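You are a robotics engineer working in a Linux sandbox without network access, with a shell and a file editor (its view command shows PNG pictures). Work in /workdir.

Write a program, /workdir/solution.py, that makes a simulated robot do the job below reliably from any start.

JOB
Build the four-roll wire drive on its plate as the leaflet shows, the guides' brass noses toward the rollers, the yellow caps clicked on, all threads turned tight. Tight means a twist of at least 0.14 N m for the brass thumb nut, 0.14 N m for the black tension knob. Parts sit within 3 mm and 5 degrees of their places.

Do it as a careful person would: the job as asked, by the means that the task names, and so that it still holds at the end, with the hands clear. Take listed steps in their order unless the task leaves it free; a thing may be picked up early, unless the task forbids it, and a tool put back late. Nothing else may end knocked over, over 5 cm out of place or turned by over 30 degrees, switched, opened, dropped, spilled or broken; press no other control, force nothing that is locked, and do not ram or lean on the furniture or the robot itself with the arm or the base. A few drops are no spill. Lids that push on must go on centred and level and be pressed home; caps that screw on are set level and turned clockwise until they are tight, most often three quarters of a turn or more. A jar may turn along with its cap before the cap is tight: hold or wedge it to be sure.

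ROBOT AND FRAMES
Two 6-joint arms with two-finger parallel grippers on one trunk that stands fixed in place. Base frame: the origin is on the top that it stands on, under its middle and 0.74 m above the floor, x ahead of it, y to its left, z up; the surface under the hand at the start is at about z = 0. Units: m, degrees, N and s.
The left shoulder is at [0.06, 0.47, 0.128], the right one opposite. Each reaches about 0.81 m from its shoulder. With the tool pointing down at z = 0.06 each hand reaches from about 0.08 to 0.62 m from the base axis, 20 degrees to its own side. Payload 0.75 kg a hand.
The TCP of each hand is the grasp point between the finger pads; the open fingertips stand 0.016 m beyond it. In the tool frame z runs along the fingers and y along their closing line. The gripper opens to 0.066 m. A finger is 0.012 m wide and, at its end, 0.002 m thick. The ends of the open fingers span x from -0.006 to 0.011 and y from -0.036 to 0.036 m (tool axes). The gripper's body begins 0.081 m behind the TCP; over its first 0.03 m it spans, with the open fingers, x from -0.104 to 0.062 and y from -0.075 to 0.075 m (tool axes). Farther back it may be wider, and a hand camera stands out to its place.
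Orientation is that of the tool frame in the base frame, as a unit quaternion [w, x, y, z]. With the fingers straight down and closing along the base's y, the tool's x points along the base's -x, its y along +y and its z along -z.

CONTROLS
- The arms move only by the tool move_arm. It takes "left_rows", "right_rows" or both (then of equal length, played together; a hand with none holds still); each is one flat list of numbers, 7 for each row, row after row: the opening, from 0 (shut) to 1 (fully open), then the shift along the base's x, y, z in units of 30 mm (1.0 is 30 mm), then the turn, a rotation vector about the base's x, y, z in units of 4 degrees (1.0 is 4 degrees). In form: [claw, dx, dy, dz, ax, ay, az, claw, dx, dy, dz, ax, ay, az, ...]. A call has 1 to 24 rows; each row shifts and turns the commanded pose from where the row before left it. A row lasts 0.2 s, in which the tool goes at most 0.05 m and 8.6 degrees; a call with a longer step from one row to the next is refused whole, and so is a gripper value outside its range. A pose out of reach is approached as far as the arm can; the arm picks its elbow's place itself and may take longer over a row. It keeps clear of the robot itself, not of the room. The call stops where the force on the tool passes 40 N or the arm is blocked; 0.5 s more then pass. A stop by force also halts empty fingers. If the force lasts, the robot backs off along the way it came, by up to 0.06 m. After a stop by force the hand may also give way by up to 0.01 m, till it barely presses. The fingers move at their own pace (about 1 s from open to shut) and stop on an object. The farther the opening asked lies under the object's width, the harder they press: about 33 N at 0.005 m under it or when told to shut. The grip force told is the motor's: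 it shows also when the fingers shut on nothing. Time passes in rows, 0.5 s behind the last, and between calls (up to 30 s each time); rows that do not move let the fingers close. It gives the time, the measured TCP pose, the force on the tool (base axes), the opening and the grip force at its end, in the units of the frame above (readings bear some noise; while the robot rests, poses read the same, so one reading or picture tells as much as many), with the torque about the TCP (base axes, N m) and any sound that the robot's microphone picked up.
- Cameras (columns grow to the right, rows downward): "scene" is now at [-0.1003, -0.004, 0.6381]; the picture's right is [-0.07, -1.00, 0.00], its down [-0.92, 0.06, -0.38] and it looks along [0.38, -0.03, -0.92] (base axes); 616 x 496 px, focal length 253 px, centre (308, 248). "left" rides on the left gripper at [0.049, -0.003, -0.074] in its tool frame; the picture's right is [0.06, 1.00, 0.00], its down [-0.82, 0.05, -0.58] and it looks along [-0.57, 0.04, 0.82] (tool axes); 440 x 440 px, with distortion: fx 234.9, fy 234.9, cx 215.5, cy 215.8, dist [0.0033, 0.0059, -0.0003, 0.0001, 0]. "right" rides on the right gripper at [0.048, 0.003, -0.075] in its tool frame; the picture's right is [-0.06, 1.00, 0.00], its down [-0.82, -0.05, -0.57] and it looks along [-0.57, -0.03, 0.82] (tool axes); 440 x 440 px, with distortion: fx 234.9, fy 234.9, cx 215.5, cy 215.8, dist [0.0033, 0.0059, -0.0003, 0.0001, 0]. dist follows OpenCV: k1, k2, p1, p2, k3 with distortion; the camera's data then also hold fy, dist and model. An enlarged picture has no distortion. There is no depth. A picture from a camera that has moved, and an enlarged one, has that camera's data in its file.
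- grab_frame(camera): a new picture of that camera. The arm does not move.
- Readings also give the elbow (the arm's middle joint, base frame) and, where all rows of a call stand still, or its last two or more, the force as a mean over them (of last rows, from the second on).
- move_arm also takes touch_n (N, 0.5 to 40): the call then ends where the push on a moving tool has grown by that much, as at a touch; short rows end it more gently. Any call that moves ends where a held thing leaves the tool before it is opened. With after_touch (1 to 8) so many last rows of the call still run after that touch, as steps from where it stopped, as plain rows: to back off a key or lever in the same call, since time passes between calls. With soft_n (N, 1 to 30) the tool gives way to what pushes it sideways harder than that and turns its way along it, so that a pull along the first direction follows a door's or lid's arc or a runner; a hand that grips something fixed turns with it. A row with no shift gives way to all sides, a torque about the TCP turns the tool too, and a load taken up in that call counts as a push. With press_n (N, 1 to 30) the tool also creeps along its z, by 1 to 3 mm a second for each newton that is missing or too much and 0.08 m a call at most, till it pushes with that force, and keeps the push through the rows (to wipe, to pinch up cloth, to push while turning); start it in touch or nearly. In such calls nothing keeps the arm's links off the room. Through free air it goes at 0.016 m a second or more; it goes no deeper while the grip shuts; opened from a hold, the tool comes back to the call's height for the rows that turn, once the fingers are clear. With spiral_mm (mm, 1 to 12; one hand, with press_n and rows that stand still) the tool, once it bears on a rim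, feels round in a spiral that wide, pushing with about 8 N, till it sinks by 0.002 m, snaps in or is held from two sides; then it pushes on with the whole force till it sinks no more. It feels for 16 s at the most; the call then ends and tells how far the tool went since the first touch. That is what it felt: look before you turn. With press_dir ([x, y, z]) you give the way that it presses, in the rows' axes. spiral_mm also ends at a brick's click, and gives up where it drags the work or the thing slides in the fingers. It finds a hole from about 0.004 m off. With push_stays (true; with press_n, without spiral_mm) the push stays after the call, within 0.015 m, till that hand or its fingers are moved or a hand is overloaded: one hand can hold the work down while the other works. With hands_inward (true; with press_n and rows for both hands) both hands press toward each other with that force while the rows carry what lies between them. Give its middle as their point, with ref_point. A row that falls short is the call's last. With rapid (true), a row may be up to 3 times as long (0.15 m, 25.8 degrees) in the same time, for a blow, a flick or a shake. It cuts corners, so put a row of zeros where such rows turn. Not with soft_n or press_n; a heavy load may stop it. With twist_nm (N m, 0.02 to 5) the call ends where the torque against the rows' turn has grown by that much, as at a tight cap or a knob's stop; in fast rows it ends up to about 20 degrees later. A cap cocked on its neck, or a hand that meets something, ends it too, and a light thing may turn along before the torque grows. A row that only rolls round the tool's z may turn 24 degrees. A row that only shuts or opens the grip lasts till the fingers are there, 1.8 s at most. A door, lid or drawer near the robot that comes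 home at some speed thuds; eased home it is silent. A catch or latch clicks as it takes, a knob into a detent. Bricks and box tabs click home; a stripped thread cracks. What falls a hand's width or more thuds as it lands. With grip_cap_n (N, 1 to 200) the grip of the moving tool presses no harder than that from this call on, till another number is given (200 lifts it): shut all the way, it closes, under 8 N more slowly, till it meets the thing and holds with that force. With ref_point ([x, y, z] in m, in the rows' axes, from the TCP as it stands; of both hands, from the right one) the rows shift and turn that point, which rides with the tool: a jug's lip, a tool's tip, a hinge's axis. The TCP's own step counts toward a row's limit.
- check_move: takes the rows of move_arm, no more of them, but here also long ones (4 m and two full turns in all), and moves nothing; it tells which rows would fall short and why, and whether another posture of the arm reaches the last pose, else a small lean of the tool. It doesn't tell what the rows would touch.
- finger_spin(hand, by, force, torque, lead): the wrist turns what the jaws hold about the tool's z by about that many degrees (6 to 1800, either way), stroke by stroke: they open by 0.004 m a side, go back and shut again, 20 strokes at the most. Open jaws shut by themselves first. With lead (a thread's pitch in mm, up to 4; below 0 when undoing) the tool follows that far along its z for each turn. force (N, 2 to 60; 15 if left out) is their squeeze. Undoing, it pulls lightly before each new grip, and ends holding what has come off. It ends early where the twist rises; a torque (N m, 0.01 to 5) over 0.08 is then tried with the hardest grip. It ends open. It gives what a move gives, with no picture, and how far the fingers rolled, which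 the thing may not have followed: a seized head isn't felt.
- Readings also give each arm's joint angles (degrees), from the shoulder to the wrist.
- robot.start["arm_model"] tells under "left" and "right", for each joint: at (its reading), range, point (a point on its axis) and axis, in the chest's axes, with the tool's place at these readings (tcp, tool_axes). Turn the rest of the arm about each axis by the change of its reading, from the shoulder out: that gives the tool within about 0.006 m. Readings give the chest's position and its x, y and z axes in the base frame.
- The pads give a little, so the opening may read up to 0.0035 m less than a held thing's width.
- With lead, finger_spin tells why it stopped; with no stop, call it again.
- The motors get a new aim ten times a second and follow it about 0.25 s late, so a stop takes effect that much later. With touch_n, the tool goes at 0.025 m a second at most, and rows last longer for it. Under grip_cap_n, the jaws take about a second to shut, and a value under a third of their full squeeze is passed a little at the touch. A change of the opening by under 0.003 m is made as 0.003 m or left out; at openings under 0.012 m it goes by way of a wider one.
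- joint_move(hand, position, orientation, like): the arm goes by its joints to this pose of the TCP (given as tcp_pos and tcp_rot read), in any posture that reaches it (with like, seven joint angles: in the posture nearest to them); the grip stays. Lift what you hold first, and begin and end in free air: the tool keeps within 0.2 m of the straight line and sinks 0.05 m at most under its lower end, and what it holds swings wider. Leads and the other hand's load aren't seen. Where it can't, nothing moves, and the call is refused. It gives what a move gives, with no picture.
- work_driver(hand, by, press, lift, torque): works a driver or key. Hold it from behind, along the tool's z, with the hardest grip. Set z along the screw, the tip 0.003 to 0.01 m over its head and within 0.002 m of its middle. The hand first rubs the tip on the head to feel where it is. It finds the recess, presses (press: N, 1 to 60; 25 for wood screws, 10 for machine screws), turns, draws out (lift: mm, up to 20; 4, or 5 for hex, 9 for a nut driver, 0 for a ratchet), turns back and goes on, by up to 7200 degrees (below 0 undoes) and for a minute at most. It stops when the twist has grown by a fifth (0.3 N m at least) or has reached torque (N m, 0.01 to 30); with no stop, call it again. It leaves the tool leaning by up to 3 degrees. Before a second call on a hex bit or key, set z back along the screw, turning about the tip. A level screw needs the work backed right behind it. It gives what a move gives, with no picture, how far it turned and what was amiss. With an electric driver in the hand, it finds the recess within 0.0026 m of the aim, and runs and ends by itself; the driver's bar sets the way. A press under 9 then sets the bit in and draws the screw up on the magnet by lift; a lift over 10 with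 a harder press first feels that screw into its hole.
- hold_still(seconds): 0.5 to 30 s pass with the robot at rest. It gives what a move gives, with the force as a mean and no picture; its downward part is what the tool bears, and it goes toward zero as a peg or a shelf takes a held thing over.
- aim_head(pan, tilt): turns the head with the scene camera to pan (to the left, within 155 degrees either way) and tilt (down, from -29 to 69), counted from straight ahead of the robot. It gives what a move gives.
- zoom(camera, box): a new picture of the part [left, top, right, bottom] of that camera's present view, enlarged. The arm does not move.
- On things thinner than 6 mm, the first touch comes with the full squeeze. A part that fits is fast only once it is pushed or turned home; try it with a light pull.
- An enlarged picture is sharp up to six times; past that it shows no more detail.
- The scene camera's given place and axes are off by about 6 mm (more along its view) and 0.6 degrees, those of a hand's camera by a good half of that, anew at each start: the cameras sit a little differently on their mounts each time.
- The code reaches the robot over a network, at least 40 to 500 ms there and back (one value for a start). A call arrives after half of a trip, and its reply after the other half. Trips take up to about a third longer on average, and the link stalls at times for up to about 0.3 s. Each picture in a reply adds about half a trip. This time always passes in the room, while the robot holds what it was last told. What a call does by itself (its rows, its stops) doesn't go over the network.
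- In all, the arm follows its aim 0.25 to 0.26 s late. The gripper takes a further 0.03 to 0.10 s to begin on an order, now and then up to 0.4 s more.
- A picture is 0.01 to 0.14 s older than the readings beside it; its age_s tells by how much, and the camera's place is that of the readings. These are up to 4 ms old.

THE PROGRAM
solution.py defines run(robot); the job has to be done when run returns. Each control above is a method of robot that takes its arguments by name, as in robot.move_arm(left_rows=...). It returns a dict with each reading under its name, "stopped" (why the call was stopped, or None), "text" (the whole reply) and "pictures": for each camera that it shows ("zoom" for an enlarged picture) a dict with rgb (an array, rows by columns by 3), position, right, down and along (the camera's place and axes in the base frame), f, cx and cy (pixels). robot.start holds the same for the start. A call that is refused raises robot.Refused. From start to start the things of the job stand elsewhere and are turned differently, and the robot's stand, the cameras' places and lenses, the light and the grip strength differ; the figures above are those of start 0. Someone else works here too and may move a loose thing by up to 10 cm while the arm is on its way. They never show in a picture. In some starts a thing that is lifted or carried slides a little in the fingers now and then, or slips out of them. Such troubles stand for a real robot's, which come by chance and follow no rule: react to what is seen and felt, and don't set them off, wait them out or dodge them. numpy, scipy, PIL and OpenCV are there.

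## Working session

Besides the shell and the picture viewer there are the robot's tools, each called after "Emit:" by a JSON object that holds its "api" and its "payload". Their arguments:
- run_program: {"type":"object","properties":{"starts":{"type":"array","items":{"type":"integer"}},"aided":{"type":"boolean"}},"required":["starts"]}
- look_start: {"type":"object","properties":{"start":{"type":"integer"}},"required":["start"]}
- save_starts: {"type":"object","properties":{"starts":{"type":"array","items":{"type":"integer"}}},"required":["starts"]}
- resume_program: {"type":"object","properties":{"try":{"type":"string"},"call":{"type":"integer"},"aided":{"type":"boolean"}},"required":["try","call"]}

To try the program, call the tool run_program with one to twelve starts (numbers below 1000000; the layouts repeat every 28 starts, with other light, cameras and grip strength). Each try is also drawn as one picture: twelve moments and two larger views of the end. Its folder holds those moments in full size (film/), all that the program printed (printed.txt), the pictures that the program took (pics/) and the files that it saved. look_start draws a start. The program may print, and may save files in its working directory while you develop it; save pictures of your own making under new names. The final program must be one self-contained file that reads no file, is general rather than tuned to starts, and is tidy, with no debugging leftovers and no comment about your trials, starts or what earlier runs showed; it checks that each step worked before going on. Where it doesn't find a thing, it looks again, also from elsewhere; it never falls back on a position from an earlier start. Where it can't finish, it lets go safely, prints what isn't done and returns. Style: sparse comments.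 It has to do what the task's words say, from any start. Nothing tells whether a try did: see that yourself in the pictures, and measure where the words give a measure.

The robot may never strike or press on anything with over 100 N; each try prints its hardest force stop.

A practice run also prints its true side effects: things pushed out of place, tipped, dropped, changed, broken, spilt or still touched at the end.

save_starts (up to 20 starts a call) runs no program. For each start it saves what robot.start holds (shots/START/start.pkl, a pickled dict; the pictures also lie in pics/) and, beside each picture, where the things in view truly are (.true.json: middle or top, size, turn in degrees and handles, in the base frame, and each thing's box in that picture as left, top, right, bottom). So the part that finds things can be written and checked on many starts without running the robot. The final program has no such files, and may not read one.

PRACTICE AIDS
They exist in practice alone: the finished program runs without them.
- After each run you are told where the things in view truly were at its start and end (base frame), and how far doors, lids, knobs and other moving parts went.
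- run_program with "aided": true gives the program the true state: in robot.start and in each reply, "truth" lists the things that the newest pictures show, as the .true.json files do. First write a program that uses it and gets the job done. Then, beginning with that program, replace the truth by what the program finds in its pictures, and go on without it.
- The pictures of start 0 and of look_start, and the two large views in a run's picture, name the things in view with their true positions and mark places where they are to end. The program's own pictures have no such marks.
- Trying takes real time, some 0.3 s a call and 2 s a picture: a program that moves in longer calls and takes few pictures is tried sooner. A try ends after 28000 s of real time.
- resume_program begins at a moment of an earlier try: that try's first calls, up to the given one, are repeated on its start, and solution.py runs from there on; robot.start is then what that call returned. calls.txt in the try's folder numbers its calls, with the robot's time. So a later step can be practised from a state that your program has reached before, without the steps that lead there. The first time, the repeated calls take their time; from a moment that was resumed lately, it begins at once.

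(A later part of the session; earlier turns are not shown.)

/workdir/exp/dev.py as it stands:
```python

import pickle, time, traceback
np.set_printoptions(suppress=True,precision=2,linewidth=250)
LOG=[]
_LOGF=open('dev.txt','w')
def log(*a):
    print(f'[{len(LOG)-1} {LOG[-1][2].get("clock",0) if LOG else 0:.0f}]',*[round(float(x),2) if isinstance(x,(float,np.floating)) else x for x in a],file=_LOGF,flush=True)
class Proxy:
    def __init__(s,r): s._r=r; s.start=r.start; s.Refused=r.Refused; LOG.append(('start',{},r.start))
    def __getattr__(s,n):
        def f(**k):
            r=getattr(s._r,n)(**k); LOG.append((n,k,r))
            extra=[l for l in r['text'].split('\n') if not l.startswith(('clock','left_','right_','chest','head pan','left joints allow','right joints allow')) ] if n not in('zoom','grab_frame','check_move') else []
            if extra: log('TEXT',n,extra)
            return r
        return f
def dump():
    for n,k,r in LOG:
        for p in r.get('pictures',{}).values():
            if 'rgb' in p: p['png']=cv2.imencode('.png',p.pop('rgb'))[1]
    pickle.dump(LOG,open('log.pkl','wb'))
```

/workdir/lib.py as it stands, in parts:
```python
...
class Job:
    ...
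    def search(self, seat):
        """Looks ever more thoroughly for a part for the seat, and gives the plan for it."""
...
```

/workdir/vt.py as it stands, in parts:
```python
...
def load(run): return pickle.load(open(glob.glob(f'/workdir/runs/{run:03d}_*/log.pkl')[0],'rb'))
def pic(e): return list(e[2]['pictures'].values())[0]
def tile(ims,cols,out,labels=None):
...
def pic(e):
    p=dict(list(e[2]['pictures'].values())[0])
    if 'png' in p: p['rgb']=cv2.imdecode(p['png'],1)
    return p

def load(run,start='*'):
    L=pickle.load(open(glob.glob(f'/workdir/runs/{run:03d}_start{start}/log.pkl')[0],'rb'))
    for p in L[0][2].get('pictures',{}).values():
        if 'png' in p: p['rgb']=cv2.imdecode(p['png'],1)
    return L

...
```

```bash
cd /workdir && f(){ sed -n "/^\[$2 /,/^\[$3 /p" runs/016_start$1/dev.txt | grep -v -E "follow|see plate|align|kept|TROUBLE" | sed 's/  */ /g' | cut -c1-170; echo; }; f 12 148 155; f 7 280 287; f 4 91 104; f 7 166 178
```

```text
[149 0] INSPECT black hub gear (rear left) -1.72 0.6 66 0.94 0.48
[149 0] MOUNTED black hub gear (rear left)
[149 0] plan black hub gear (rear right) left [603.45 583.82 -0.76] pick 0 20 12.0 38.0
[149 0] travel left [np.float64(24.0), np.float64(24.0), np.float64(24.0), np.float64(24.0), np.float64(24.0)]
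[152 0] plan black hub gear (rear right) left [603.45 583.82 -0.76] pick 0 20 12.0 38.0
[154 0] at part 0.2 27 [601.09 590.06 -3.1 ]
[156 224] plan black hub gear (rear right) left [603.45 583.82 -0.76] pick 0 20 12.0 38.0
[158 0] plan black hub gear (rear right) left [603.45 583.82 -0.76] pick 0 20 12.0 38.0
[160 0] at part 0.18 22 [605.53 590.21 3.75]
[162 231] plan black hub gear (rear right) left [603.45 583.82 -0.76] pick 0 20 12.0 38.0
[164 0] plan black hub gear (rear right) left [603.45 583.82 -0.76] pick 0 20 12.0 38.0
[166 0] at part 0.14 18 [605.05 589.76 2.19]
[168 239] plan black hub gear (rear right) left [603.45 583.82 -0.76] pick 0 20 12.0 38.0
[170 0] plan black hub gear (rear right) left [603.45 583.82 -0.76] pick 0 20 12.0 38.0
[172 0] at part 0.14 18 [602.53 589.2 -0.14]
[174 246] plan black hub gear (rear right) left [603.45 583.82 -0.76] pick 0 20 12.0 38.0
[176 0] plan black hub gear (rear right) left [603.45 583.82 -0.76] pick 0 20 12.0 38.0
[178 0] at part 0.24 31 [603.17 589.05 -0.14]
[180 254] plan black hub gear (rear right) left [603.45 583.82 -0.76] pick 330 30 12.0 38.0
[180 254] travel left [np.float64(24.0), np.float64(24.0), np.float64(24.0), np.float64(24.0), np.float64(24.0)]
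[182 0] plan black hub gear (rear right) left [603.45 583.82 -0.76] pick 330 30 12.0 38.0
[184 0] at part 0.06 9 [601.23 585.95 -4.2 ]
[186 264] plan black hub gear (rear right) left [603.45 583.82 -0.76] pick 330 30 12.0 38.0
[188 0] plan black hub gear (rear right) left [603.45 583.82 -0.76] pick 330 30 12.0 38.0
[190 0] at part 0.1 14 [602.51 582.46 -2.51]
[192 272] plan black hub gear (rear right) left [603.45 583.82 -0.76] pick 285 -20 12.0 38.0
[192 272] travel left [np.float64(24.0), np.float64(24.0), np.float64(24.0), np.float64(24.0), np.float64(24.0)]
[194 0] found blue inlet guide [708.64 596.92 0.72] -89 0.41 [0.63 0.43]
[194 0] found blue inlet guide [572.46 576.71 -1.3 ] 179 0.38 [0.39 0.38]
[194 0] plan black hub gear (rear right) left [603.45 583.82 -0.76] pick 15 20 12.0 38.0
[194 0] travel left [np.float64(24.0), np.float64(24.0), np.float64(24.0), np.float64(24.0), np.float64(24.0)]
[197 0] plan black hub gear (rear right) left [603.45 583.82 -0.76] pick 285 -20 12.0 38.0
[197 0] travel left [np.float64(24.0), np.float64(24.0), np.float64(24.0), np.float64(24.0), np.float64(24.0)]
[199 0] found blue inlet guide [708.48 602.75 -0.46] 7 0.45 [0.63 0.38]
[199 0] found blue inlet guide [573.7 577.25 -0.58] 179 0.38 [0.4 0.38]
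[199 0] plan black hub gear (rear right) left [603.45 583.82 -0.76] pick 15 20 12.0 38.0
[199 0] travel left [np.float64(24.0), np.float64(24.0), np.float64(24.0), np.float64(24.0), np.float64(24.0)]
[202 0] plan black hub gear (rear right) left [603.45 583.82 -0.76] pick 285 -20 12.0 38.0
[202 0] travel left [np.float64(24.0), np.float64(24.0), np.float64(24.0), np.float64(24.0), np.float64(24.0)]
[204 0] found blue inlet guide [711.9 601.21 0.54] 0 0.4 [0.55 0.49]
[204 0] found blue inlet guide [571.82 577.33 -0.86] 178 0.36 [0.38 0.37]
[204 0] plan black hub gear (rear right) left [603.45 583.82 -0.76] pick 15 20 12.0 38.0
[204 0] travel left [np.float64(24.0), np.float64(24.0), np.float64(24.0), np.float64(24.0), np.float64(24.0)]
[207 0] plan black hub gear (rear right) left [603.45 583.82 -0.76] pick 285 -20 12.0 38.0
[207 0] travel left [np.float64(24.0), np.float64(24.0), np.float64(24.0), np.float64(24.0), np.float64(24.0)]
[209 0] plan black hub gear (rear right) left [603.45 583.82 -0.76] pick 285 -20 12.0 38.0
[211 0] at part 0.12 15 [605.65 588.51 -1.14]
[213 324] plan black hub gear (rear right) left [603.45 583.82 -0.76] pick 285 -20 12.0 38.0
[215 0] plan black hub gear (rear right) left [603.45 583.82 -0.76] pick 285 -20 12.0 38.0
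[217 0] at part 0.18 22 [605.59 590.4 -1.08]
[217 0] Traceback (most recent call last):
 File "solution.py", line 1596, in run
 Job(robot).build(); log('DONE')
 ~~~~~~~~~~~~~~~~^^
 File "solution.py", line 1558, in build
 self.install(seat, self.begun)
 ~~~~~~~~~~~~^^^^^^^^^^^^^^^^^^
 File "solution.py", line 1518, in install
 self.fetch(seat)
 ~~~~~~~~~~^^^^^^
 File "solution.py", line 1319, in fetch
 raise Trouble(f"the {seat.kind.name} is not between the fingers")
<run_path>.Trouble: the black hub gear is not between the fingers


[281 0] INSPECT green pressure roller (rear left) 0.41 0.93 131 0.92 0.88
[281 0] MOUNTED green pressure roller (rear left)
[281 0] plan green pressure roller (rear right) right [ 425.94 -137.65 4.81] pick 75 20 12.0 53.0
[281 0] travel left [np.float64(24.0), np.float64(24.0), np.float64(24.0), np.float64(24.0), np.float64(24.0)]
[282 526] travel right [np.float64(24.0), np.float64(24.0), np.float64(24.0), np.float64(24.0), np.float64(24.0)]
[284 0] plan green pressure roller (rear right) right [ 425.94 -137.65 4.81] pick 75 20 12.0 53.0
[286 0] at part 0.06 9 [ 425.87 -136.93 1.52]
[288 539] plan green pressure roller (rear right) right [ 425.94 -137.65 4.81] pick 75 20 12.0 53.0
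[290 0] plan green pressure roller (rear right) right [ 425.94 -137.65 4.81] pick 75 20 12.0 53.0
[292 0] at part 0.03 4 [ 429.8 -137.33 2.93]
[294 550] plan green pressure roller (rear right) right [ 425.94 -137.65 4.81] pick 75 20 12.0 53.0
[296 0] plan green pressure roller (rear right) right [ 425.94 -137.65 4.81] pick 75 20 12.0 53.0
[298 0] at part 0.11 17 [ 421.94 -140.74 -3.73]
[300 560] plan green pressure roller (rear right) right [ 425.94 -137.65 4.81] pick 75 20 12.0 53.0
[302 0] plan green pressure roller (rear right) right [ 425.94 -137.65 4.81] pick 75 20 12.0 53.0
[304 0] at part 0.06 10 [ 423.98 -137.43 2.28]
[306 571] plan green pressure roller (rear right) right [ 425.94 -137.65 4.81] pick 15 -20 12.0 53.0
[306 571] travel right [np.float64(24.0), np.float64(24.0), np.float64(24.0), np.float64(24.0), np.float64(24.0)]
[308 0] found green pressure roller [ 425.58 -146.4 -0.55] 0 0.87 [0.81 1. ]
[308 0] found yellow axle cap [350.27 -39.43 -0.97] 0 0.72 [0.84 0.98]
[308 0] plan green pressure roller (rear right) right [ 425.58 -146.4 -0.55] pick 60 -20 12.0 53.0
[308 0] travel right [np.float64(24.0), np.float64(24.0), np.float64(24.0), np.float64(24.0), np.float64(24.0)]
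[310 0] found green pressure roller [ 425.57 -146.54 -1. ] 0 0.9 [0.85 1. ]
[310 0] plan green pressure roller (rear right) right [ 425.57 -146.54 -1. ] pick 60 -20 12.0 53.0
[312 0] at part 0.99 136 [ 425.27 -146.35 -0.54]
[312 0] centre [-0.76 -0.56 -3.18]
[313 589] centre [ 0.15 0.32 -0.67]
[314 590] gripped 35.1 32.8
[316 0] hold 1 0.99 392 [-0.88 -0.09 -0.8 0.01 0.34 -0.17] width 35.1
[316 0] travel right [np.float64(24.0), np.float64(24.0), np.float64(24.0), np.float64(24.0), np.float64(24.0)]
[327 613] PUSH green pressure roller (rear right) [-0.58 1.28 23.83 0.34 0.64 -0.08] [-0.5 -1.4 0.7]
[328 617] WIGGLE 2 [ 0.04 -0.27 16.77 -0.37 1.13 -0.37] [ 0.9 2. -2.1]
[329 0] hold 1 1.0 393 [-1.1 -0.09 -0.81 -0.04 0.5 0.21] width 35.1
[330 0] ENTERED 24 [ 0.22 -0.22 17.2 -0.45 1.24 -0.37] [ 0.9 2. -2.1]
[334 0] PRESSED 3 12 [ 0.27 0.34 12.87 0.74 0.25 0.36] [1.6 5.3 0. ]
[337 0] INSPECT green pressure roller (rear right) 1.61 1.0 82 0.78 0.77
[337 0] MOUNTED green pressure roller (rear right)
[337 0] plan white middle guide (middle) left [306.15 442.23 0.22] pick 180 0 12.0 30.0
[337 0] travel right [np.float64(24.0), np.float64(24.0), np.float64(24.0), np.float64(24.0), np.float64(24.0)]
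[339 637] travel left [np.float64(24.0), np.float64(24.0), np.float64(24.0), np.float64(24.0), np.float64(24.0)]
[341 0] found white middle guide [307.35 443.17 1.16] 110 0.93 [0.93 0.94]
[341 0] found blue inlet guide [229.7 412.9 -0.21] -15 0.92 [0.93 0.91]
[341 0] found black tension knob [306.22 367.16 -2.54] 0 0.76 [0.78 0.72]
[341 0] plan white middle guide (middle) left [307.35 443.17 1.16] pick 180 0 12.0 30.0
[343 0] at part 0.59 51 [307.49 443.45 -0. ]
[343 0] centre [-0.81 -0.09 -4.15]
[344 648] centre [0.56 0.05 1.52]
[345 650] centre [-0.47 -0.29 1.23]
[346 652] centre [-0.48 -0.18 0.63]
[347 653] gripped 12.3 32.8
[349 0] hold 1 0.82 260 [ 1.53 -0.04 1.1 0.46 -0.01 -0.02] width 12.3
[349 0] travel left [np.float64(24.0), np.float64(24.0), np.float64(24.0), np.float64(24.0), np.float64(24.0)]
[351 0] hold 7 0.67 221 [ 1.16 -0.01 1.77 0.38 -0.33 -0.02] width 12.3
[355 668] PUSH white middle guide (middle) [ 0.4 -0.31 5.36 -0.18 0.08 -0.37] [ 2.3 -2.2 0.4]
[356 0] hold 7 0.65 211 [ 1.18 -0. 1.77 0.35 -0.32 0.06] width 12.3
[357 0] ENTERED 10 [ 0.87 0.25 5.73 -0.04 0.23 -0.28] [ 2.3 -2.2 0.4]
[360 0] hold 7 0.59 195 [ 1.16 -0.05 1.81 0.33 -0.31 -0.18] width 12.3
[361 0] PRESSED 3 0 [ 0.78 0.17 0.26 -0.34 0.21 -0.1 ] [ 1.9 -2.2 0.5]
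[364 0] INSPECT white middle guide (middle) -0.81 0.57 47 0.0 0.0
[368 0] INSPECT white middle guide (middle) -0.82 0.61 51 0.01 0.01
[368 0] travel left [np.float64(24.0), np.float64(24.0), np.float64(24.0), np.float64(24.0), np.float64(24.0)]
[372 0] found black tension knob [305.71 369.65 -1.79] 0 0.96 [0.96 0.98]
[372 0] found blue inlet guide [229.37 413.52 -0.81] -15 0.96 [0.94 1. ]
[372 0] found black tension knob [ 279.6 -135.93 -1.05] 0 0.94 [0.92 0.98]
[372 0] found brass thumb nut [ 204.17 -261.14 -0.14] 0 0.9 [0.85 1. ]
[372 0] found brass thumb nut [224.39 59.79 -0.17] 0 0.9 [0.86 0.97]
[372 0] found yellow axle cap [348.54 -39.81 0.07] 0 0.85 [0.78 1. ]
[372 0] found yellow axle cap [483.2 46.47 0.39] 0 0.84 [0.76 1. ]
[372 0] found orange outlet guide [436.8 382.1 -0.92] 16 0.83 [0.75 1. ]
[372 0] travel left [np.float64(24.0), np.float64(24.0), np.float64(24.0), np.float64(24.0), np.float64(24.0)]
[374 0] found black tension knob [ 278.96 -136.04 -1.2 ] 0 0.9 [0.86 0.98]
[374 0] found yellow axle cap [348.43 -39.72 0.35] 0 0.85 [0.79 1. ]
[374 0] found black tension knob [405.37 78.17 -2.09] 0 0.41 [0.47 0.5 ]
[374 0] travel left [np.float64(24.0), np.float64(24.0), np.float64(24.0), np.float64(24.0), np.float64(24.0)]
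[375 704] travel right [np.float64(24.0), np.float64(24.0), np.float64(24.0), np.float64(24.0), np.float64(24.0)]
[377 0] found yellow axle cap [349.39 -38.94 -0.76] 0 0.86 [0.8 1. ]
[377 0] found yellow axle cap [484.55 46.23 -0.2 ] 0 0.82 [0.74 1. ]
[377 0] found brass thumb nut [223.1 61.81 -0.27] 0 0.64 [0.88 0.57]
[377 0] travel right [np.float64(24.0), np.float64(24.0), np.float64(24.0), np.float64(24.0), np.float64(24.0)]
[378 715] travel left [np.float64(24.0), np.float64(24.0), np.float64(24.0), np.float64(24.0), np.float64(24.0)]
[380 0] found black tension knob [ 279.3 -136.87 -1.43] 0 0.96 [0.94 1. ]
[380 0] found brass thumb nut [223.97 59.98 0.17] 0 0.85 [0.89 0.85]
[380 0] travel left [np.float64(24.0), np.float64(24.0), np.float64(24.0), np.float64(24.0), np.float64(24.0)]
[381 726] travel right [np.float64(24.0), np.float64(24.0), np.float64(24.0), np.float64(24.0), np.float64(24.0)]
[383 0] found black tension knob [ 280.9 -136.53 0.21] 0 0.92 [0.92 0.91]
[383 0] found brass thumb nut [225.35 59.81 -0.28] 0 0.87 [0.81 1. ]
[383 0] travel right [np.float64(24.0), np.float64(24.0), np.float64(24.0), np.float64(24.0), np.float64(24.0)]
[384 736] travel left [np.float64(24.0), np.float64(24.0), np.float64(24.0), np.float64(24.0), np.float64(24.0)]
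[386 0] found orange outlet guide [437.68 381.34 0.36] 17 0.84 [0.75 1. ]
[386 0] found black tension knob [305.86 368.33 -0.01] 0 0.83 [0.83 0.9 ]
[386 0] travel left [np.float64(24.0), np.float64(24.0), np.float64(24.0), np.float64(24.0), np.float64(24.0)]
[387 744] travel right [np.float64(24.0), np.float64(24.0), np.float64(24.0), np.float64(24.0), np.float64(24.0)]
[389 0] found black tension knob [ 282.62 -137.02 -0.02] 0 0.78 [0.7 0.95]
[389 0] found black tension knob [ 579.19 -105.16 -2.02] 0 0.32 [0.45 0.37]
[389 0] travel right [np.float64(24.0), np.float64(24.0), np.float64(24.0), np.float64(24.0), np.float64(24.0)]
[390 752] travel left [np.float64(24.0), np.float64(24.0), np.float64(24.0), np.float64(24.0), np.float64(24.0)]
[392 0] found blue inlet guide [229.5 413.07 0.02] -15 0.97 [0.95 1. ]
[392 0] found black tension knob [305.38 368.71 -0.09] 0 0.96 [0.94 0.98]
[392 0] found orange outlet guide [436.36 382.18 1.29] 20 0.64 [0.84 1. ]
[392 0] travel left [np.float64(24.0), np.float64(24.0), np.float64(24.0), np.float64(24.0), np.float64(24.0)]
[393 761] travel right [np.float64(24.0), np.float64(24.0), np.float64(24.0), np.float64(24.0), np.float64(24.0)]
[395 0] found brass thumb nut [ 207.16 -261.65 -0.27] 0 0.88 [0.86 0.91]
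[395 0] found black tension knob [ 282.55 -136.6 -1.1 ] 0 0.84 [0.78 0.98]
[395 0] found yellow axle cap [350.99 -41.62 0.19] 0 0.81 [0.72 1. ]
[395 0] travel right [np.float64(24.0), np.float64(24.0), np.float64(24.0), np.float64(24.0), np.float64(24.0)]
[396 770] travel left [np.float64(24.0), np.float64(24.0), np.float64(24.0), np.float64(24.0), np.float64(24.0)]
[398 0] found black tension knob [307.04 370.06 0.65] 0 0.81 [0.77 0.88]
[398 0] travel left [np.float64(24.0), np.float64(24.0), np.float64(24.0), np.float64(24.0), np.float64(24.0)]
[399 777] travel right [np.float64(24.0), np.float64(24.0), np.float64(24.0), np.float64(24.0), np.float64(24.0)]
[401 0] travel right [np.float64(24.0), np.float64(24.0), np.float64(24.0), np.float64(24.0), np.float64(24.0)]
[402 784] travel left [np.float64(24.0), np.float64(24.0), np.float64(24.0), np.float64(24.0), np.float64(24.0)]
[404 0] travel left [np.float64(24.0), np.float64(24.0), np.float64(24.0), np.float64(24.0), np.float64(24.0)]
[405 792] travel right [np.float64(24.0), np.float64(24.0), np.float64(24.0), np.float64(24.0), np.float64(24.0)]
[407 0] found brass thumb nut [ 206.69 -264.89 -0.27] 0 0.79 [0.78 1. ]
[409 800] travel right [np.float64(24.0), np.float64(24.0), np.float64(24.0), np.float64(24.0), np.float64(24.0)]
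[410 804] travel left [np.float64(24.0), np.float64(24.0), np.float64(24.0), np.float64(24.0), np.float64(24.0)]
[412 0] INSPECT white middle guide (middle) -0.8 0.6 50 0.01 0.01
[412 0] travel left [np.float64(24.0), np.float64(24.0), np.float64(24.0), np.float64(24.0), np.float64(24.0)]
[416 0] found black tension knob [305.7 369.64 -1.79] 0 0.96 [0.96 0.98]
[416 0] found blue inlet guide [229.36 413.52 -0.81] -15 0.96 [0.94 1. ]
[416 0] found black tension knob [ 279.63 -135.91 -1.05] 0 0.93 [0.91 0.98]
[416 0] found brass thumb nut [ 204.07 -261.07 -0.13] 0 0.89 [0.85 0.98]
[416 0] found brass thumb nut [224.39 59.82 -0.17] 0 0.89 [0.86 0.94]
[416 0] found yellow axle cap [348.56 -39.8 0.07] 0 0.85 [0.78 1. ]
[416 0] found yellow axle cap [483.16 46.36 0.39] 0 0.84 [0.77 1. ]
[416 0] found orange outlet guide [438.01 383.02 -2.35] 17 0.83 [0.75 1. ]
[416 0] travel left [np.float64(24.0), np.float64(24.0), np.float64(24.0), np.float64(24.0), np.float64(24.0)]
< truncated lines 193-440 >
...e inlet guide [229.58 413.04 0.02] -14 0.97 [0.96 1. ]
[612 0] found black tension knob [305.35 368.46 0.24] 0 0.95 [0.94 0.95]
[612 0] found orange outlet guide [436.21 382.02 1.63] 20 0.61 [0.84 1. ]
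[612 0] travel left [np.float64(24.0), np.float64(24.0), np.float64(24.0), np.float64(24.0), np.float64(24.0)]
[613 1380] travel right [np.float64(24.0), np.float64(24.0), np.float64(24.0), np.float64(24.0), np.float64(24.0)]
[615 0] found brass thumb nut [ 207.17 -261.77 -0.3 ] 0 0.85 [0.85 0.87]
[615 0] found yellow axle cap [351.13 -41.69 0.18] 0 0.82 [0.73 1. ]
[615 0] found black tension knob [ 282.76 -136.66 -1.1 ] 0 0.81 [0.74 0.95]
[615 0] travel right [np.float64(24.0), np.float64(24.0), np.float64(24.0), np.float64(24.0), np.float64(24.0)]
[616 1389] travel left [np.float64(24.0), np.float64(24.0), np.float64(24.0), np.float64(24.0), np.float64(24.0)]
[618 0] found black tension knob [306.77 369.87 0.35] 0 0.78 [0.73 0.89]
[618 0] travel left [np.float64(24.0), np.float64(24.0), np.float64(24.0), np.float64(24.0), np.float64(24.0)]
[619 1396] travel right [np.float64(24.0), np.float64(24.0), np.float64(24.0), np.float64(24.0), np.float64(24.0)]
[621 0] travel right [np.float64(24.0), np.float64(24.0), np.float64(24.0), np.float64(24.0), np.float64(24.0)]
[622 1403] travel left [np.float64(24.0), np.float64(24.0), np.float64(24.0), np.float64(24.0), np.float64(24.0)]
[624 0] travel left [np.float64(24.0), np.float64(24.0), np.float64(24.0), np.float64(24.0), np.float64(24.0)]
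[625 1410] travel right [np.float64(24.0), np.float64(24.0), np.float64(24.0), np.float64(24.0), np.float64(24.0)]
[627 0] found brass thumb nut [ 206.83 -264.99 0.02] 0 0.81 [0.78 1. ]
[627 0] found black tension knob [ 465.17 -540.26 1.42] 0 0.41 [0.42 0.37]
[629 1418] travel right [np.float64(24.0), np.float64(24.0), np.float64(24.0), np.float64(24.0), np.float64(24.0)]
[630 1422] travel left [np.float64(24.0), np.float64(24.0), np.float64(24.0), np.float64(24.0), np.float64(24.0)]
[632 0] INSPECT white middle guide (middle) -0.78 0.6 53 0.0 0.0
[632 0] travel left [np.float64(24.0), np.float64(24.0), np.float64(24.0), np.float64(24.0), np.float64(24.0)]
[636 0] found blue inlet guide [229.38 413.52 -0.81] -15 0.96 [0.94 1. ]
[636 0] found black tension knob [305.6 369.7 -1.79] 0 0.96 [0.95 0.98]
[636 0] found black tension knob [ 279.61 -135.92 -1.05] 0 0.93 [0.91 0.98]
[636 0] found brass thumb nut [224.39 59.8 -0.17] 0 0.9 [0.86 0.97]
[636 0] found brass thumb nut [ 204.08 -261.07 -0.13] 0 0.89 [0.85 0.98]
[636 0] found yellow axle cap [348.6 -39.83 0.07] 0 0.85 [0.78 1. ]
[636 0] found yellow axle cap [483.2 46.42 0.39] 0 0.85 [0.77 1. ]
[636 0] found orange outlet guide [438.02 382.98 -2.35] 16 0.83 [0.75 1. ]
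[636 0] travel left [np.float64(24.0), np.float64(24.0), np.float64(24.0), np.float64(24.0), np.float64(24.0)]
[638 0] found black tension knob [ 279.46 -135.39 -0.6 ] 0 0.87 [0.85 0.91]
[638 0] found yellow axle cap [348.8 -39.5 0.34] 0 0.82 [0.79 1. ]
[638 0] travel left [np.float64(24.0), np.float64(24.0), np.float64(24.0), np.float64(24.0), np.float64(24.0)]
[639 1447] travel right [np.float64(24.0), np.float64(24.0), np.float64(24.0), np.float64(24.0), np.float64(24.0)]
[641 0] found yellow axle cap [349.51 -38.94 -0.73] 0 0.87 [0.81 1. ]
[641 0] found yellow axle cap [484.66 46.01 -0.17] 0 0.84 [0.76 1. ]
[641 0] found brass thumb nut [223.6 61.42 0.27] 0 0.68 [0.84 0.72]
[641 0] travel right [np.float64(24.0), np.float64(24.0), np.float64(24.0), np.float64(24.0), np.float64(24.0)]
[642 1457] travel left [np.float64(24.0), np.float64(24.0), np.float64(24.0), np.float64(24.0), np.float64(24.0)]
[644 0] found black tension knob [ 279.46 -136.71 -1.4 ] 0 0.95 [0.93 1. ]
[644 0] found brass thumb nut [223.84 60.4 -0.23] 0 0.83 [0.89 0.87]
[644 0] travel left [np.float64(24.0), np.float64(24.0), np.float64(24.0), np.float64(24.0), np.float64(24.0)]
[645 1468] travel right [np.float64(24.0), np.float64(24.0), np.float64(24.0), np.float64(24.0), np.float64(24.0)]
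[647 0] found black tension knob [ 280.84 -136.15 -0.19] 0 0.94 [0.93 0.96]
[647 0] found brass thumb nut [225.35 59.68 0.17] 0 0.87 [0.81 1. ]
[647 0] travel right [np.float64(24.0), np.float64(24.0), np.float64(24.0), np.float64(24.0), np.float64(24.0)]
[648 1478] travel left [np.float64(24.0), np.float64(24.0), np.float64(24.0), np.float64(24.0), np.float64(24.0)]
[650 0] found orange outlet guide [437.82 381.56 -0.06] 17 0.83 [0.75 1. ]
[650 0] found black tension knob [305.9 368.34 0.02] 0 0.8 [0.82 0.88]
[650 0] travel left [np.float64(24.0), np.float64(24.0), np.float64(24.0), np.float64(24.0), np.float64(24.0)]
[651 1486] travel right [np.float64(24.0), np.float64(24.0), np.float64(24.0), np.float64(24.0), np.float64(24.0)]
[653 0] found black tension knob [ 282.71 -137.04 -0.05] 0 0.78 [0.69 0.95]
[653 0] travel right [np.float64(24.0), np.float64(24.0), np.float64(24.0), np.float64(24.0), np.float64(24.0)]
[654 1494] travel left [np.float64(24.0), np.float64(24.0), np.float64(24.0), np.float64(24.0), np.float64(24.0)]
[656 0] found blue inlet guide [229.38 412.9 0.01] -15 0.97 [0.96 1. ]
[656 0] found black tension knob [305.18 368.4 0.25] 0 0.95 [0.94 0.96]
[656 0] travel left [np.float64(24.0), np.float64(24.0), np.float64(24.0), np.float64(24.0), np.float64(24.0)]
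[657 1504] travel right [np.float64(24.0), np.float64(24.0), np.float64(24.0), np.float64(24.0), np.float64(24.0)]
[659 0] found brass thumb nut [ 207.07 -261.74 -0.3 ] 0 0.86 [0.85 0.87]
[659 0] found black tension knob [ 282.42 -136.76 -1.11] 0 0.84 [0.78 0.98]
[659 0] found yellow axle cap [351.35 -41.16 -0.31] 0 0.82 [0.73 1. ]
[659 0] travel right [np.float64(24.0), np.float64(24.0), np.float64(24.0), np.float64(24.0), np.float64(24.0)]
[660 1513] travel left [np.float64(24.0), np.float64(24.0), np.float64(24.0), np.float64(24.0), np.float64(24.0)]
[662 0] found black tension knob [306.71 369.61 0.35] 0 0.79 [0.74 0.88]
[662 0] travel left [np.float64(24.0), np.float64(24.0), np.float64(24.0), np.float64(24.0), np.float64(24.0)]
[663 1520] travel right [np.float64(24.0), np.float64(24.0), np.float64(24.0), np.float64(24.0), np.float64(24.0)]
[665 0] travel right [np.float64(24.0), np.float64(24.0), np.float64(24.0), np.float64(24.0), np.float64(24.0)]
[666 1526] travel left [np.float64(24.0), np.float64(24.0), np.float64(24.0), np.float64(24.0), np.float64(24.0)]
[668 0] travel left [np.float64(24.0), np.float64(24.0), np.float64(24.0), np.float64(24.0), np.float64(24.0)]
[669 1534] travel right [np.float64(24.0), np.float64(24.0), np.float64(24.0), np.float64(24.0), np.float64(24.0)]
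[671 0] found brass thumb nut [ 206.86 -265.25 -0.03] 0 0.79 [0.77 1. ]
[673 1542] travel right [np.float64(24.0), np.float64(24.0), np.float64(24.0), np.float64(24.0), np.float64(24.0)]
[674 1546] travel left [np.float64(24.0), np.float64(24.0), np.float64(24.0), np.float64(24.0), np.float64(24.0)]
[676 0] INSPECT white middle guide (middle) -0.85 0.59 51 0.02 0.02
[676 0] travel left [np.float64(24.0), np.float64(24.0), np.float64(24.0), np.float64(24.0), np.float64(24.0)]
[680 0] found black tension knob [305.73 369.66 -1.79] 0 0.96 [0.96 0.98]
[680 0] found blue inlet guide [229.37 413.52 -0.81] -15 0.96 [0.94 1. ]
[680 0] found black tension knob [ 279.64 -135.94 -1.05] 0 0.93 [0.91 0.98]
[680 0] found brass thumb nut [224.35 59.76 -0.17] 0 0.89 [0.87 0.94]
[680 0] found brass thumb nut [ 204.15 -261.08 -0.13] 0 0.89 [0.84 0.98]
[680 0] found yellow axle cap [348.55 -39.81 0.07] 0 0.85 [0.78 1. ]
[680 0] found yellow axle cap [483.13 46.35 0.39] 0 0.84 [0.76 1. ]
[680 0] found orange outlet guide [437.97 383. -2.35] 17 0.83 [0.75 1. ]
[680 0] travel left [np.float64(24.0), np.float64(24.0), np.float64(24.0), np.float64(24.0), np.float64(24.0)]
[682 0] found black tension knob [ 278.7 -136.1 -1.17] 0 0.89 [0.85 0.98]
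[682 0] found yellow axle cap [348.13 -39.74 0.35] 0 0.84 [0.79 1. ]
[682 0] travel left [np.float64(24.0), np.float64(24.0), np.float64(24.0), np.float64(24.0), np.float64(24.0)]
[683 1570] travel right [np.float64(24.0), np.float64(24.0), np.float64(24.0), np.float64(24.0), np.float64(24.0)]
[685 0] found yellow axle cap [349.62 -39.02 -0.81] 0 0.87 [0.81 1. ]
[685 0] found yellow axle cap [484.64 46.03 -0.25] 0 0.83 [0.75 1. ]
[685 0] found brass thumb nut [222.84 62.24 -0.03] 0 0.63 [0.87 0.61]
[685 0] travel right [np.float64(24.0), np.float64(24.0), np.float64(24.0), np.float64(24.0), np.float64(24.0)]
[686 1581] travel left [np.float64(24.0), np.float64(24.0), np.float64(24.0), np.float64(24.0), np.float64(24.0)]
[688 0] found black tension knob [ 279.31 -136.97 -1.89] 0 0.96 [0.94 1. ]
[688 0] found brass thumb nut [223.52 60.35 -0.22] 0 0.85 [0.88 0.92]
[688 0] travel left [np.float64(24.0), np.float64(24.0), np.float64(24.0), np.float64(24.0), np.float64(24.0)]
[689 1592] travel right [np.float64(24.0), np.float64(24.0), np.float64(24.0), np.float64(24.0), np.float64(24.0)]
[691 0] found black tension knob [ 281.05 -136.39 -0.19] 0 0.92 [0.91 0.93]
[691 0] found brass thumb nut [225.45 59.71 -0.29] 0 0.9 [0.84 1. ]
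[691 0] travel right [np.float64(24.0), np.float64(24.0), np.float64(24.0), np.float64(24.0), np.float64(24.0)]
[692 1602] travel left [np.float64(24.0), np.float64(24.0), np.float64(24.0), np.float64(24.0), np.float64(24.0)]
[694 0] found orange outlet guide [437.9 381.82 -0.77] 17 0.82 [0.74 0.96]
[694 0] found black tension knob [305.86 368.35 0.02] 0 0.79 [0.83 0.87]
[694 0] travel left [np.float64(24.0), np.float64(24.0), np.float64(24.0), np.float64(24.0), np.float64(24.0)]
[695 1610] travel right [np.float64(24.0), np.float64(24.0), np.float64(24.0), np.float64(24.0), np.float64(24.0)]
[697 0] found black tension knob [ 282.71 -137.28 -0.04] 0 0.77 [0.69 0.92]
[697 0] travel right [np.float64(24.0), np.float64(24.0), np.float64(24.0), np.float64(24.0), np.float64(24.0)]
[698 1618] travel left [np.float64(24.0), np.float64(24.0), np.float64(24.0), np.float64(24.0), np.float64(24.0)]
[700 0] found blue inlet guide [229.54 413. 0.02] -15 0.97 [0.96 1. ]
[700 0] found black tension knob [305.3 368.49 0.26] 0 0.95 [0.93 0.98]
[700 0] found orange outlet guide [436.08 381.91 1.66] 20 0.62 [0.82 1. ]
[700 0] travel left [np.float64(24.0), np.float64(24.0), np.float64(24.0), np.float64(24.0), np.float64(24.0)]
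[701 1628] travel right [np.float64(24.0), np.float64(24.0), np.float64(24.0), np.float64(24.0), np.float64(24.0)]
[703 0] found brass thumb nut [ 207.2 -261.65 -0.3 ] 0 0.86 [0.87 0.85]
[703 0] found black tension knob [ 282.59 -136.59 -1.09] 0 0.83 [0.76 0.98]
[703 0] found yellow axle cap [351.15 -41.28 0.19] 0 0.82 [0.72 1. ]
[703 0] travel right [np.float64(24.0), np.float64(24.0), np.float64(24.0), np.float64(24.0), np.float64(24.0)]
[704 1637] travel left [np.float64(24.0), np.float64(24.0), np.float64(24.0), np.float64(24.0), np.float64(24.0)]
[706 0] found black tension knob [306.85 369.74 0.31] 0 0.78 [0.74 0.86]
[706 0] travel left [np.float64(24.0), np.float64(24.0), np.float64(24.0), np.float64(24.0), np.float64(24.0)]
[707 1644] travel right [np.float64(24.0), np.float64(24.0), np.float64(24.0), np.float64(24.0), np.float64(24.0)]
[709 0] travel right [np.float64(24.0), np.float64(24.0), np.float64(24.0), np.float64(24.0), np.float64(24.0)]
[710 1650] travel left [np.float64(24.0), np.float64(24.0), np.float64(24.0), np.float64(24.0), np.float64(24.0)]
[712 0] travel left [np.float64(24.0), np.float64(24.0), np.float64(24.0), np.float64(24.0), np.float64(24.0)]
[713 1658] travel right [np.float64(24.0), np.float64(24.0), np.float64(24.0), np.float64(24.0), np.float64(24.0)]
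[715 0] found brass thumb nut [ 206.81 -265.33 -0.03] 0 0.8 [0.77 1. ]
[715 0] found black tension knob [ 462.27 -540.3 1.49] 0 0.41 [0.43 0.38]
[715 0] Traceback (most recent call last):
 File "solution.py", line 1596, in run
 Job(robot).build(); log('DONE')
 ~~~~~~~~~~~~~~~~^^
 File "solution.py", line 1558, in build
 self.install(seat, self.begun)
 ~~~~~~~~~~~~^^^^^^^^^^^^^^^^^^
 File "solution.py", line 1518, in install
 self.fetch(seat)
 ~~~~~~~~~~^^^^^^
 File "solution.py", line 1299, in fetch
 arm, part, grasp = self.plan(seat) or self.search(seat)
 ~~~~~~~~~~~^^^^^^
 File "solution.py", line 1294, in search
 raise Trouble(f"no {seat.kind.name} was found within reach")
<run_path>.Trouble: no white middle guide was found within reach


[91 0] found white middle guide [286.76 214.44 -0.43] 150 0.96 [0.95 1. ]
[91 0] found black hub gear [205.25 178.39 2.03] 0 0.87 [0.94 0.75]
[91 0] plan black hub gear (front right) left [205.25 178.39 2.03] pick 300 10 12.0 38.0
[93 0] at part 0.76 96 [205.5 177.96 1.41]
[93 0] centre [-0.78 -1.08 -4.42]
[94 178] centre [ 0.12 0. -0.46]
[95 179] gripped 20.8 32.0
[96 180] TEXT move_arm ['stopped in row 5 (left hand): the held thing left the tool; the commanded pose is now the measured one']
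[99 185] plan black hub gear (front right) left [341.85 320.62 1.42] pick 330 10 12.0 38.0
[99 185] travel left [np.float64(24.0), np.float64(24.0), np.float64(24.0), np.float64(24.0), np.float64(24.0)]
[101 0] found black hub gear [340.22 322.08 1.31] 0 0.87 [0.93 0.73]
[101 0] plan black hub gear (front right) left [340.22 322.08 1.31] pick 330 10 12.0 38.0
[103 0] at part 0.72 93 [340.44 321.99 1.28]
[103 0] centre [-0.45 -0.45 -4.37]

[166 322] centre [ 1.09 -0.11 -0.53]
[167 324] centre [-1.99 -0.16 -0.12]
[168 326] centre [-0.39 0.16 0.07]
[169 327] gripped 21.0 33.3
[170 329] TEXT move_arm ['stopped in row 6 (left hand): the held thing left the tool; the commanded pose is now the measured one']
[173 334] travel left [np.float64(24.0), np.float64(24.0), np.float64(24.0), np.float64(24.0), np.float64(24.0)]
[177 0] found black tension knob [305.71 369.65 -1.79] 0 0.97 [0.96 1. ]
[177 0] found blue inlet guide [229.37 413.52 -0.81] -15 0.96 [0.94 1. ]
[177 0] found black hub gear [573.69 387.9 1.75] 0 0.94 [0.91 1. ]
[177 0] found black tension knob [ 279.67 -135.86 -1.05] 0 0.94 [0.92 0.97]
[177 0] found white middle guide [306.15 442.23 0.22] 110 0.91 [0.89 0.94]
[177 0] found brass thumb nut [ 204.06 -261.06 -0.13] 0 0.89 [0.85 0.98]
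[177 0] found brass thumb nut [224.3 59.76 -0.17] 0 0.89 [0.87 0.94]
[177 0] found red feed roller [273.62 -78.26 0.28] 0 0.88 [0.83 1. ]
[177 0] found red feed roller [204.74 -9.19 0.52] 0 0.87 [0.81 1. ]
[177 0] found yellow axle cap [348.56 -39.81 0.07] 0 0.85 [0.78 1. ]
[177 0] found green pressure roller [ 422.99 -147.47 1.99] 0 0.85 [0.78 1. ]
[177 0] found yellow axle cap [483.18 46.35 0.39] 0 0.84 [0.76 1. ]
[177 0] found orange outlet guide [437.98 383. -2.35] 17 0.84 [0.76 1. ]
[177 0] found green pressure roller [497.09 -28.33 1.86] 0 0.79 [0.69 1. ]
[177 0] plan black hub gear (rear right) left [573.69 387.9 1.75] pick 45 10 12.0 38.0
[177 0] travel left [np.float64(24.0), np.float64(24.0), np.float64(24.0), np.float64(24.0), np.float64(24.0)]
```

```bash
cd /workdir && sed -i "s/'right joints allow'))/'right joints allow','stops so far'))/" exp/dev.py; cat > seg.py <<'E'
import sys,glob,re
run,s,a,b=map(int,sys.argv[1:5]); skip=sys.argv[5] if len(sys.argv)>5 else 'follow|see plate|align|kept|travel|found|centre'
n=0
for l in open(f'/workdir/runs/{run:03d}_start{s}/dev.txt'):
    m=re.match(r'\[(\d+) ',l)
    l=re.sub(r"'stops so far[^']*',? ?",'',l)
    if m and a<=int(m.group(1))<=b and not re.search(skip,l) and not l.strip().endswith('[]'):
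        n+=1
        if n>45: print('...'); break
        print(re.sub(' +',' ',l.strip()).replace('; the commanded pose is now the measured one','').replace('[ ','[').replace('np.float64','')[:180])
E
python seg.py 16 2 405 416; python seg.py 16 2 465 487
cat > t24.py <<'E'
from vt import *
ims=[];lab=[]
for s,idx in ((7,(284,286,79,94,364)),(12,(152,194)),(4,(320,355)),(2,(486,584,998))):
    L=load(16,s)
    for i in idx: ims.append(pic(L[i])['rgb']); lab.append(f'{s}:{i}')
tile(ims,4,'a',lab)
E
python t24.py; grep -n "black hub gear \[ *37[0-9]" runs/016_start12/dev.txt | head -5;  grep -E "found .*\[ *3[678][0-9]\.[0-9]* +-?[0-9]\.|found .*\[ *603" runs/016_start12/dev.txt | head
```

```text
[406 0] hold 7 0.71 205 [0.83 -0.05 -1.55 0.05 -0.48 -0.18] width 24.8
[414 556] PUSH yellow axle cap (rear left) [0.55 -0.13 25.62 0.86 -0.39 0.53] [2.6 7.8 0.4]
[416 0] ENTERED 32 [0.38 -0.21 25.58 0.85 -0.43 0.48] [2.6 7.8 0.4]
[478 620] PUSH yellow axle cap (rear right) [0.19 -0.07 26.45 -0.67 0.98 0.12] [0.6 0.4 0.6]
[480 0] ENTERED 32 [0.19 0.21 26.51 -0.54 0.96 0.09] [0.6 0.4 0.6]
[481 622] TEXT move_arm ['heard: snap', ]
[483 0] PRESSED 25 24 [0.19 -0.11 24.75 -0.83 1.18 0.12] [-2.2 -2.8 -5.8]
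[484 623] TEXT move_arm ['heard: pop', ]
[486 0] INSPECT yellow axle cap (rear right) 1.21 0.64 56 0.95 0.93
[486 0] MOUNTED yellow axle cap (rear right)
[486 0] plan brass thumb nut (front left) right [297.61 -229.7 -2. ] pick 45 0 12.0 40.0
36:[26 0]    found black hub gear [370.08 171.85   2.07] 0 0.94 [0.91 1.  ]
45:[26 0]    found black hub gear [378.17  -5.7   -1.45] 0 0.8 [0.94 1.  ]
101:[57 0]    found black hub gear [372.17 171.31   0.96] 0 0.86 [0.94 0.7 ]
210:[125 0]    found black hub gear [374.23 171.83  -0.66] 0 0.87 [0.92 0.77]
[26 0]    found black hub gear [378.17  -5.7   -1.45] 0 0.8 [0.94 1.  ]
[26 0]    found black hub gear [603.45 583.82  -0.76] 0 0.35 [0.35 0.35]
[57 0]    found black tension knob [377.11   5.02  -3.64] 0 0.59 [0.67 0.44]
```

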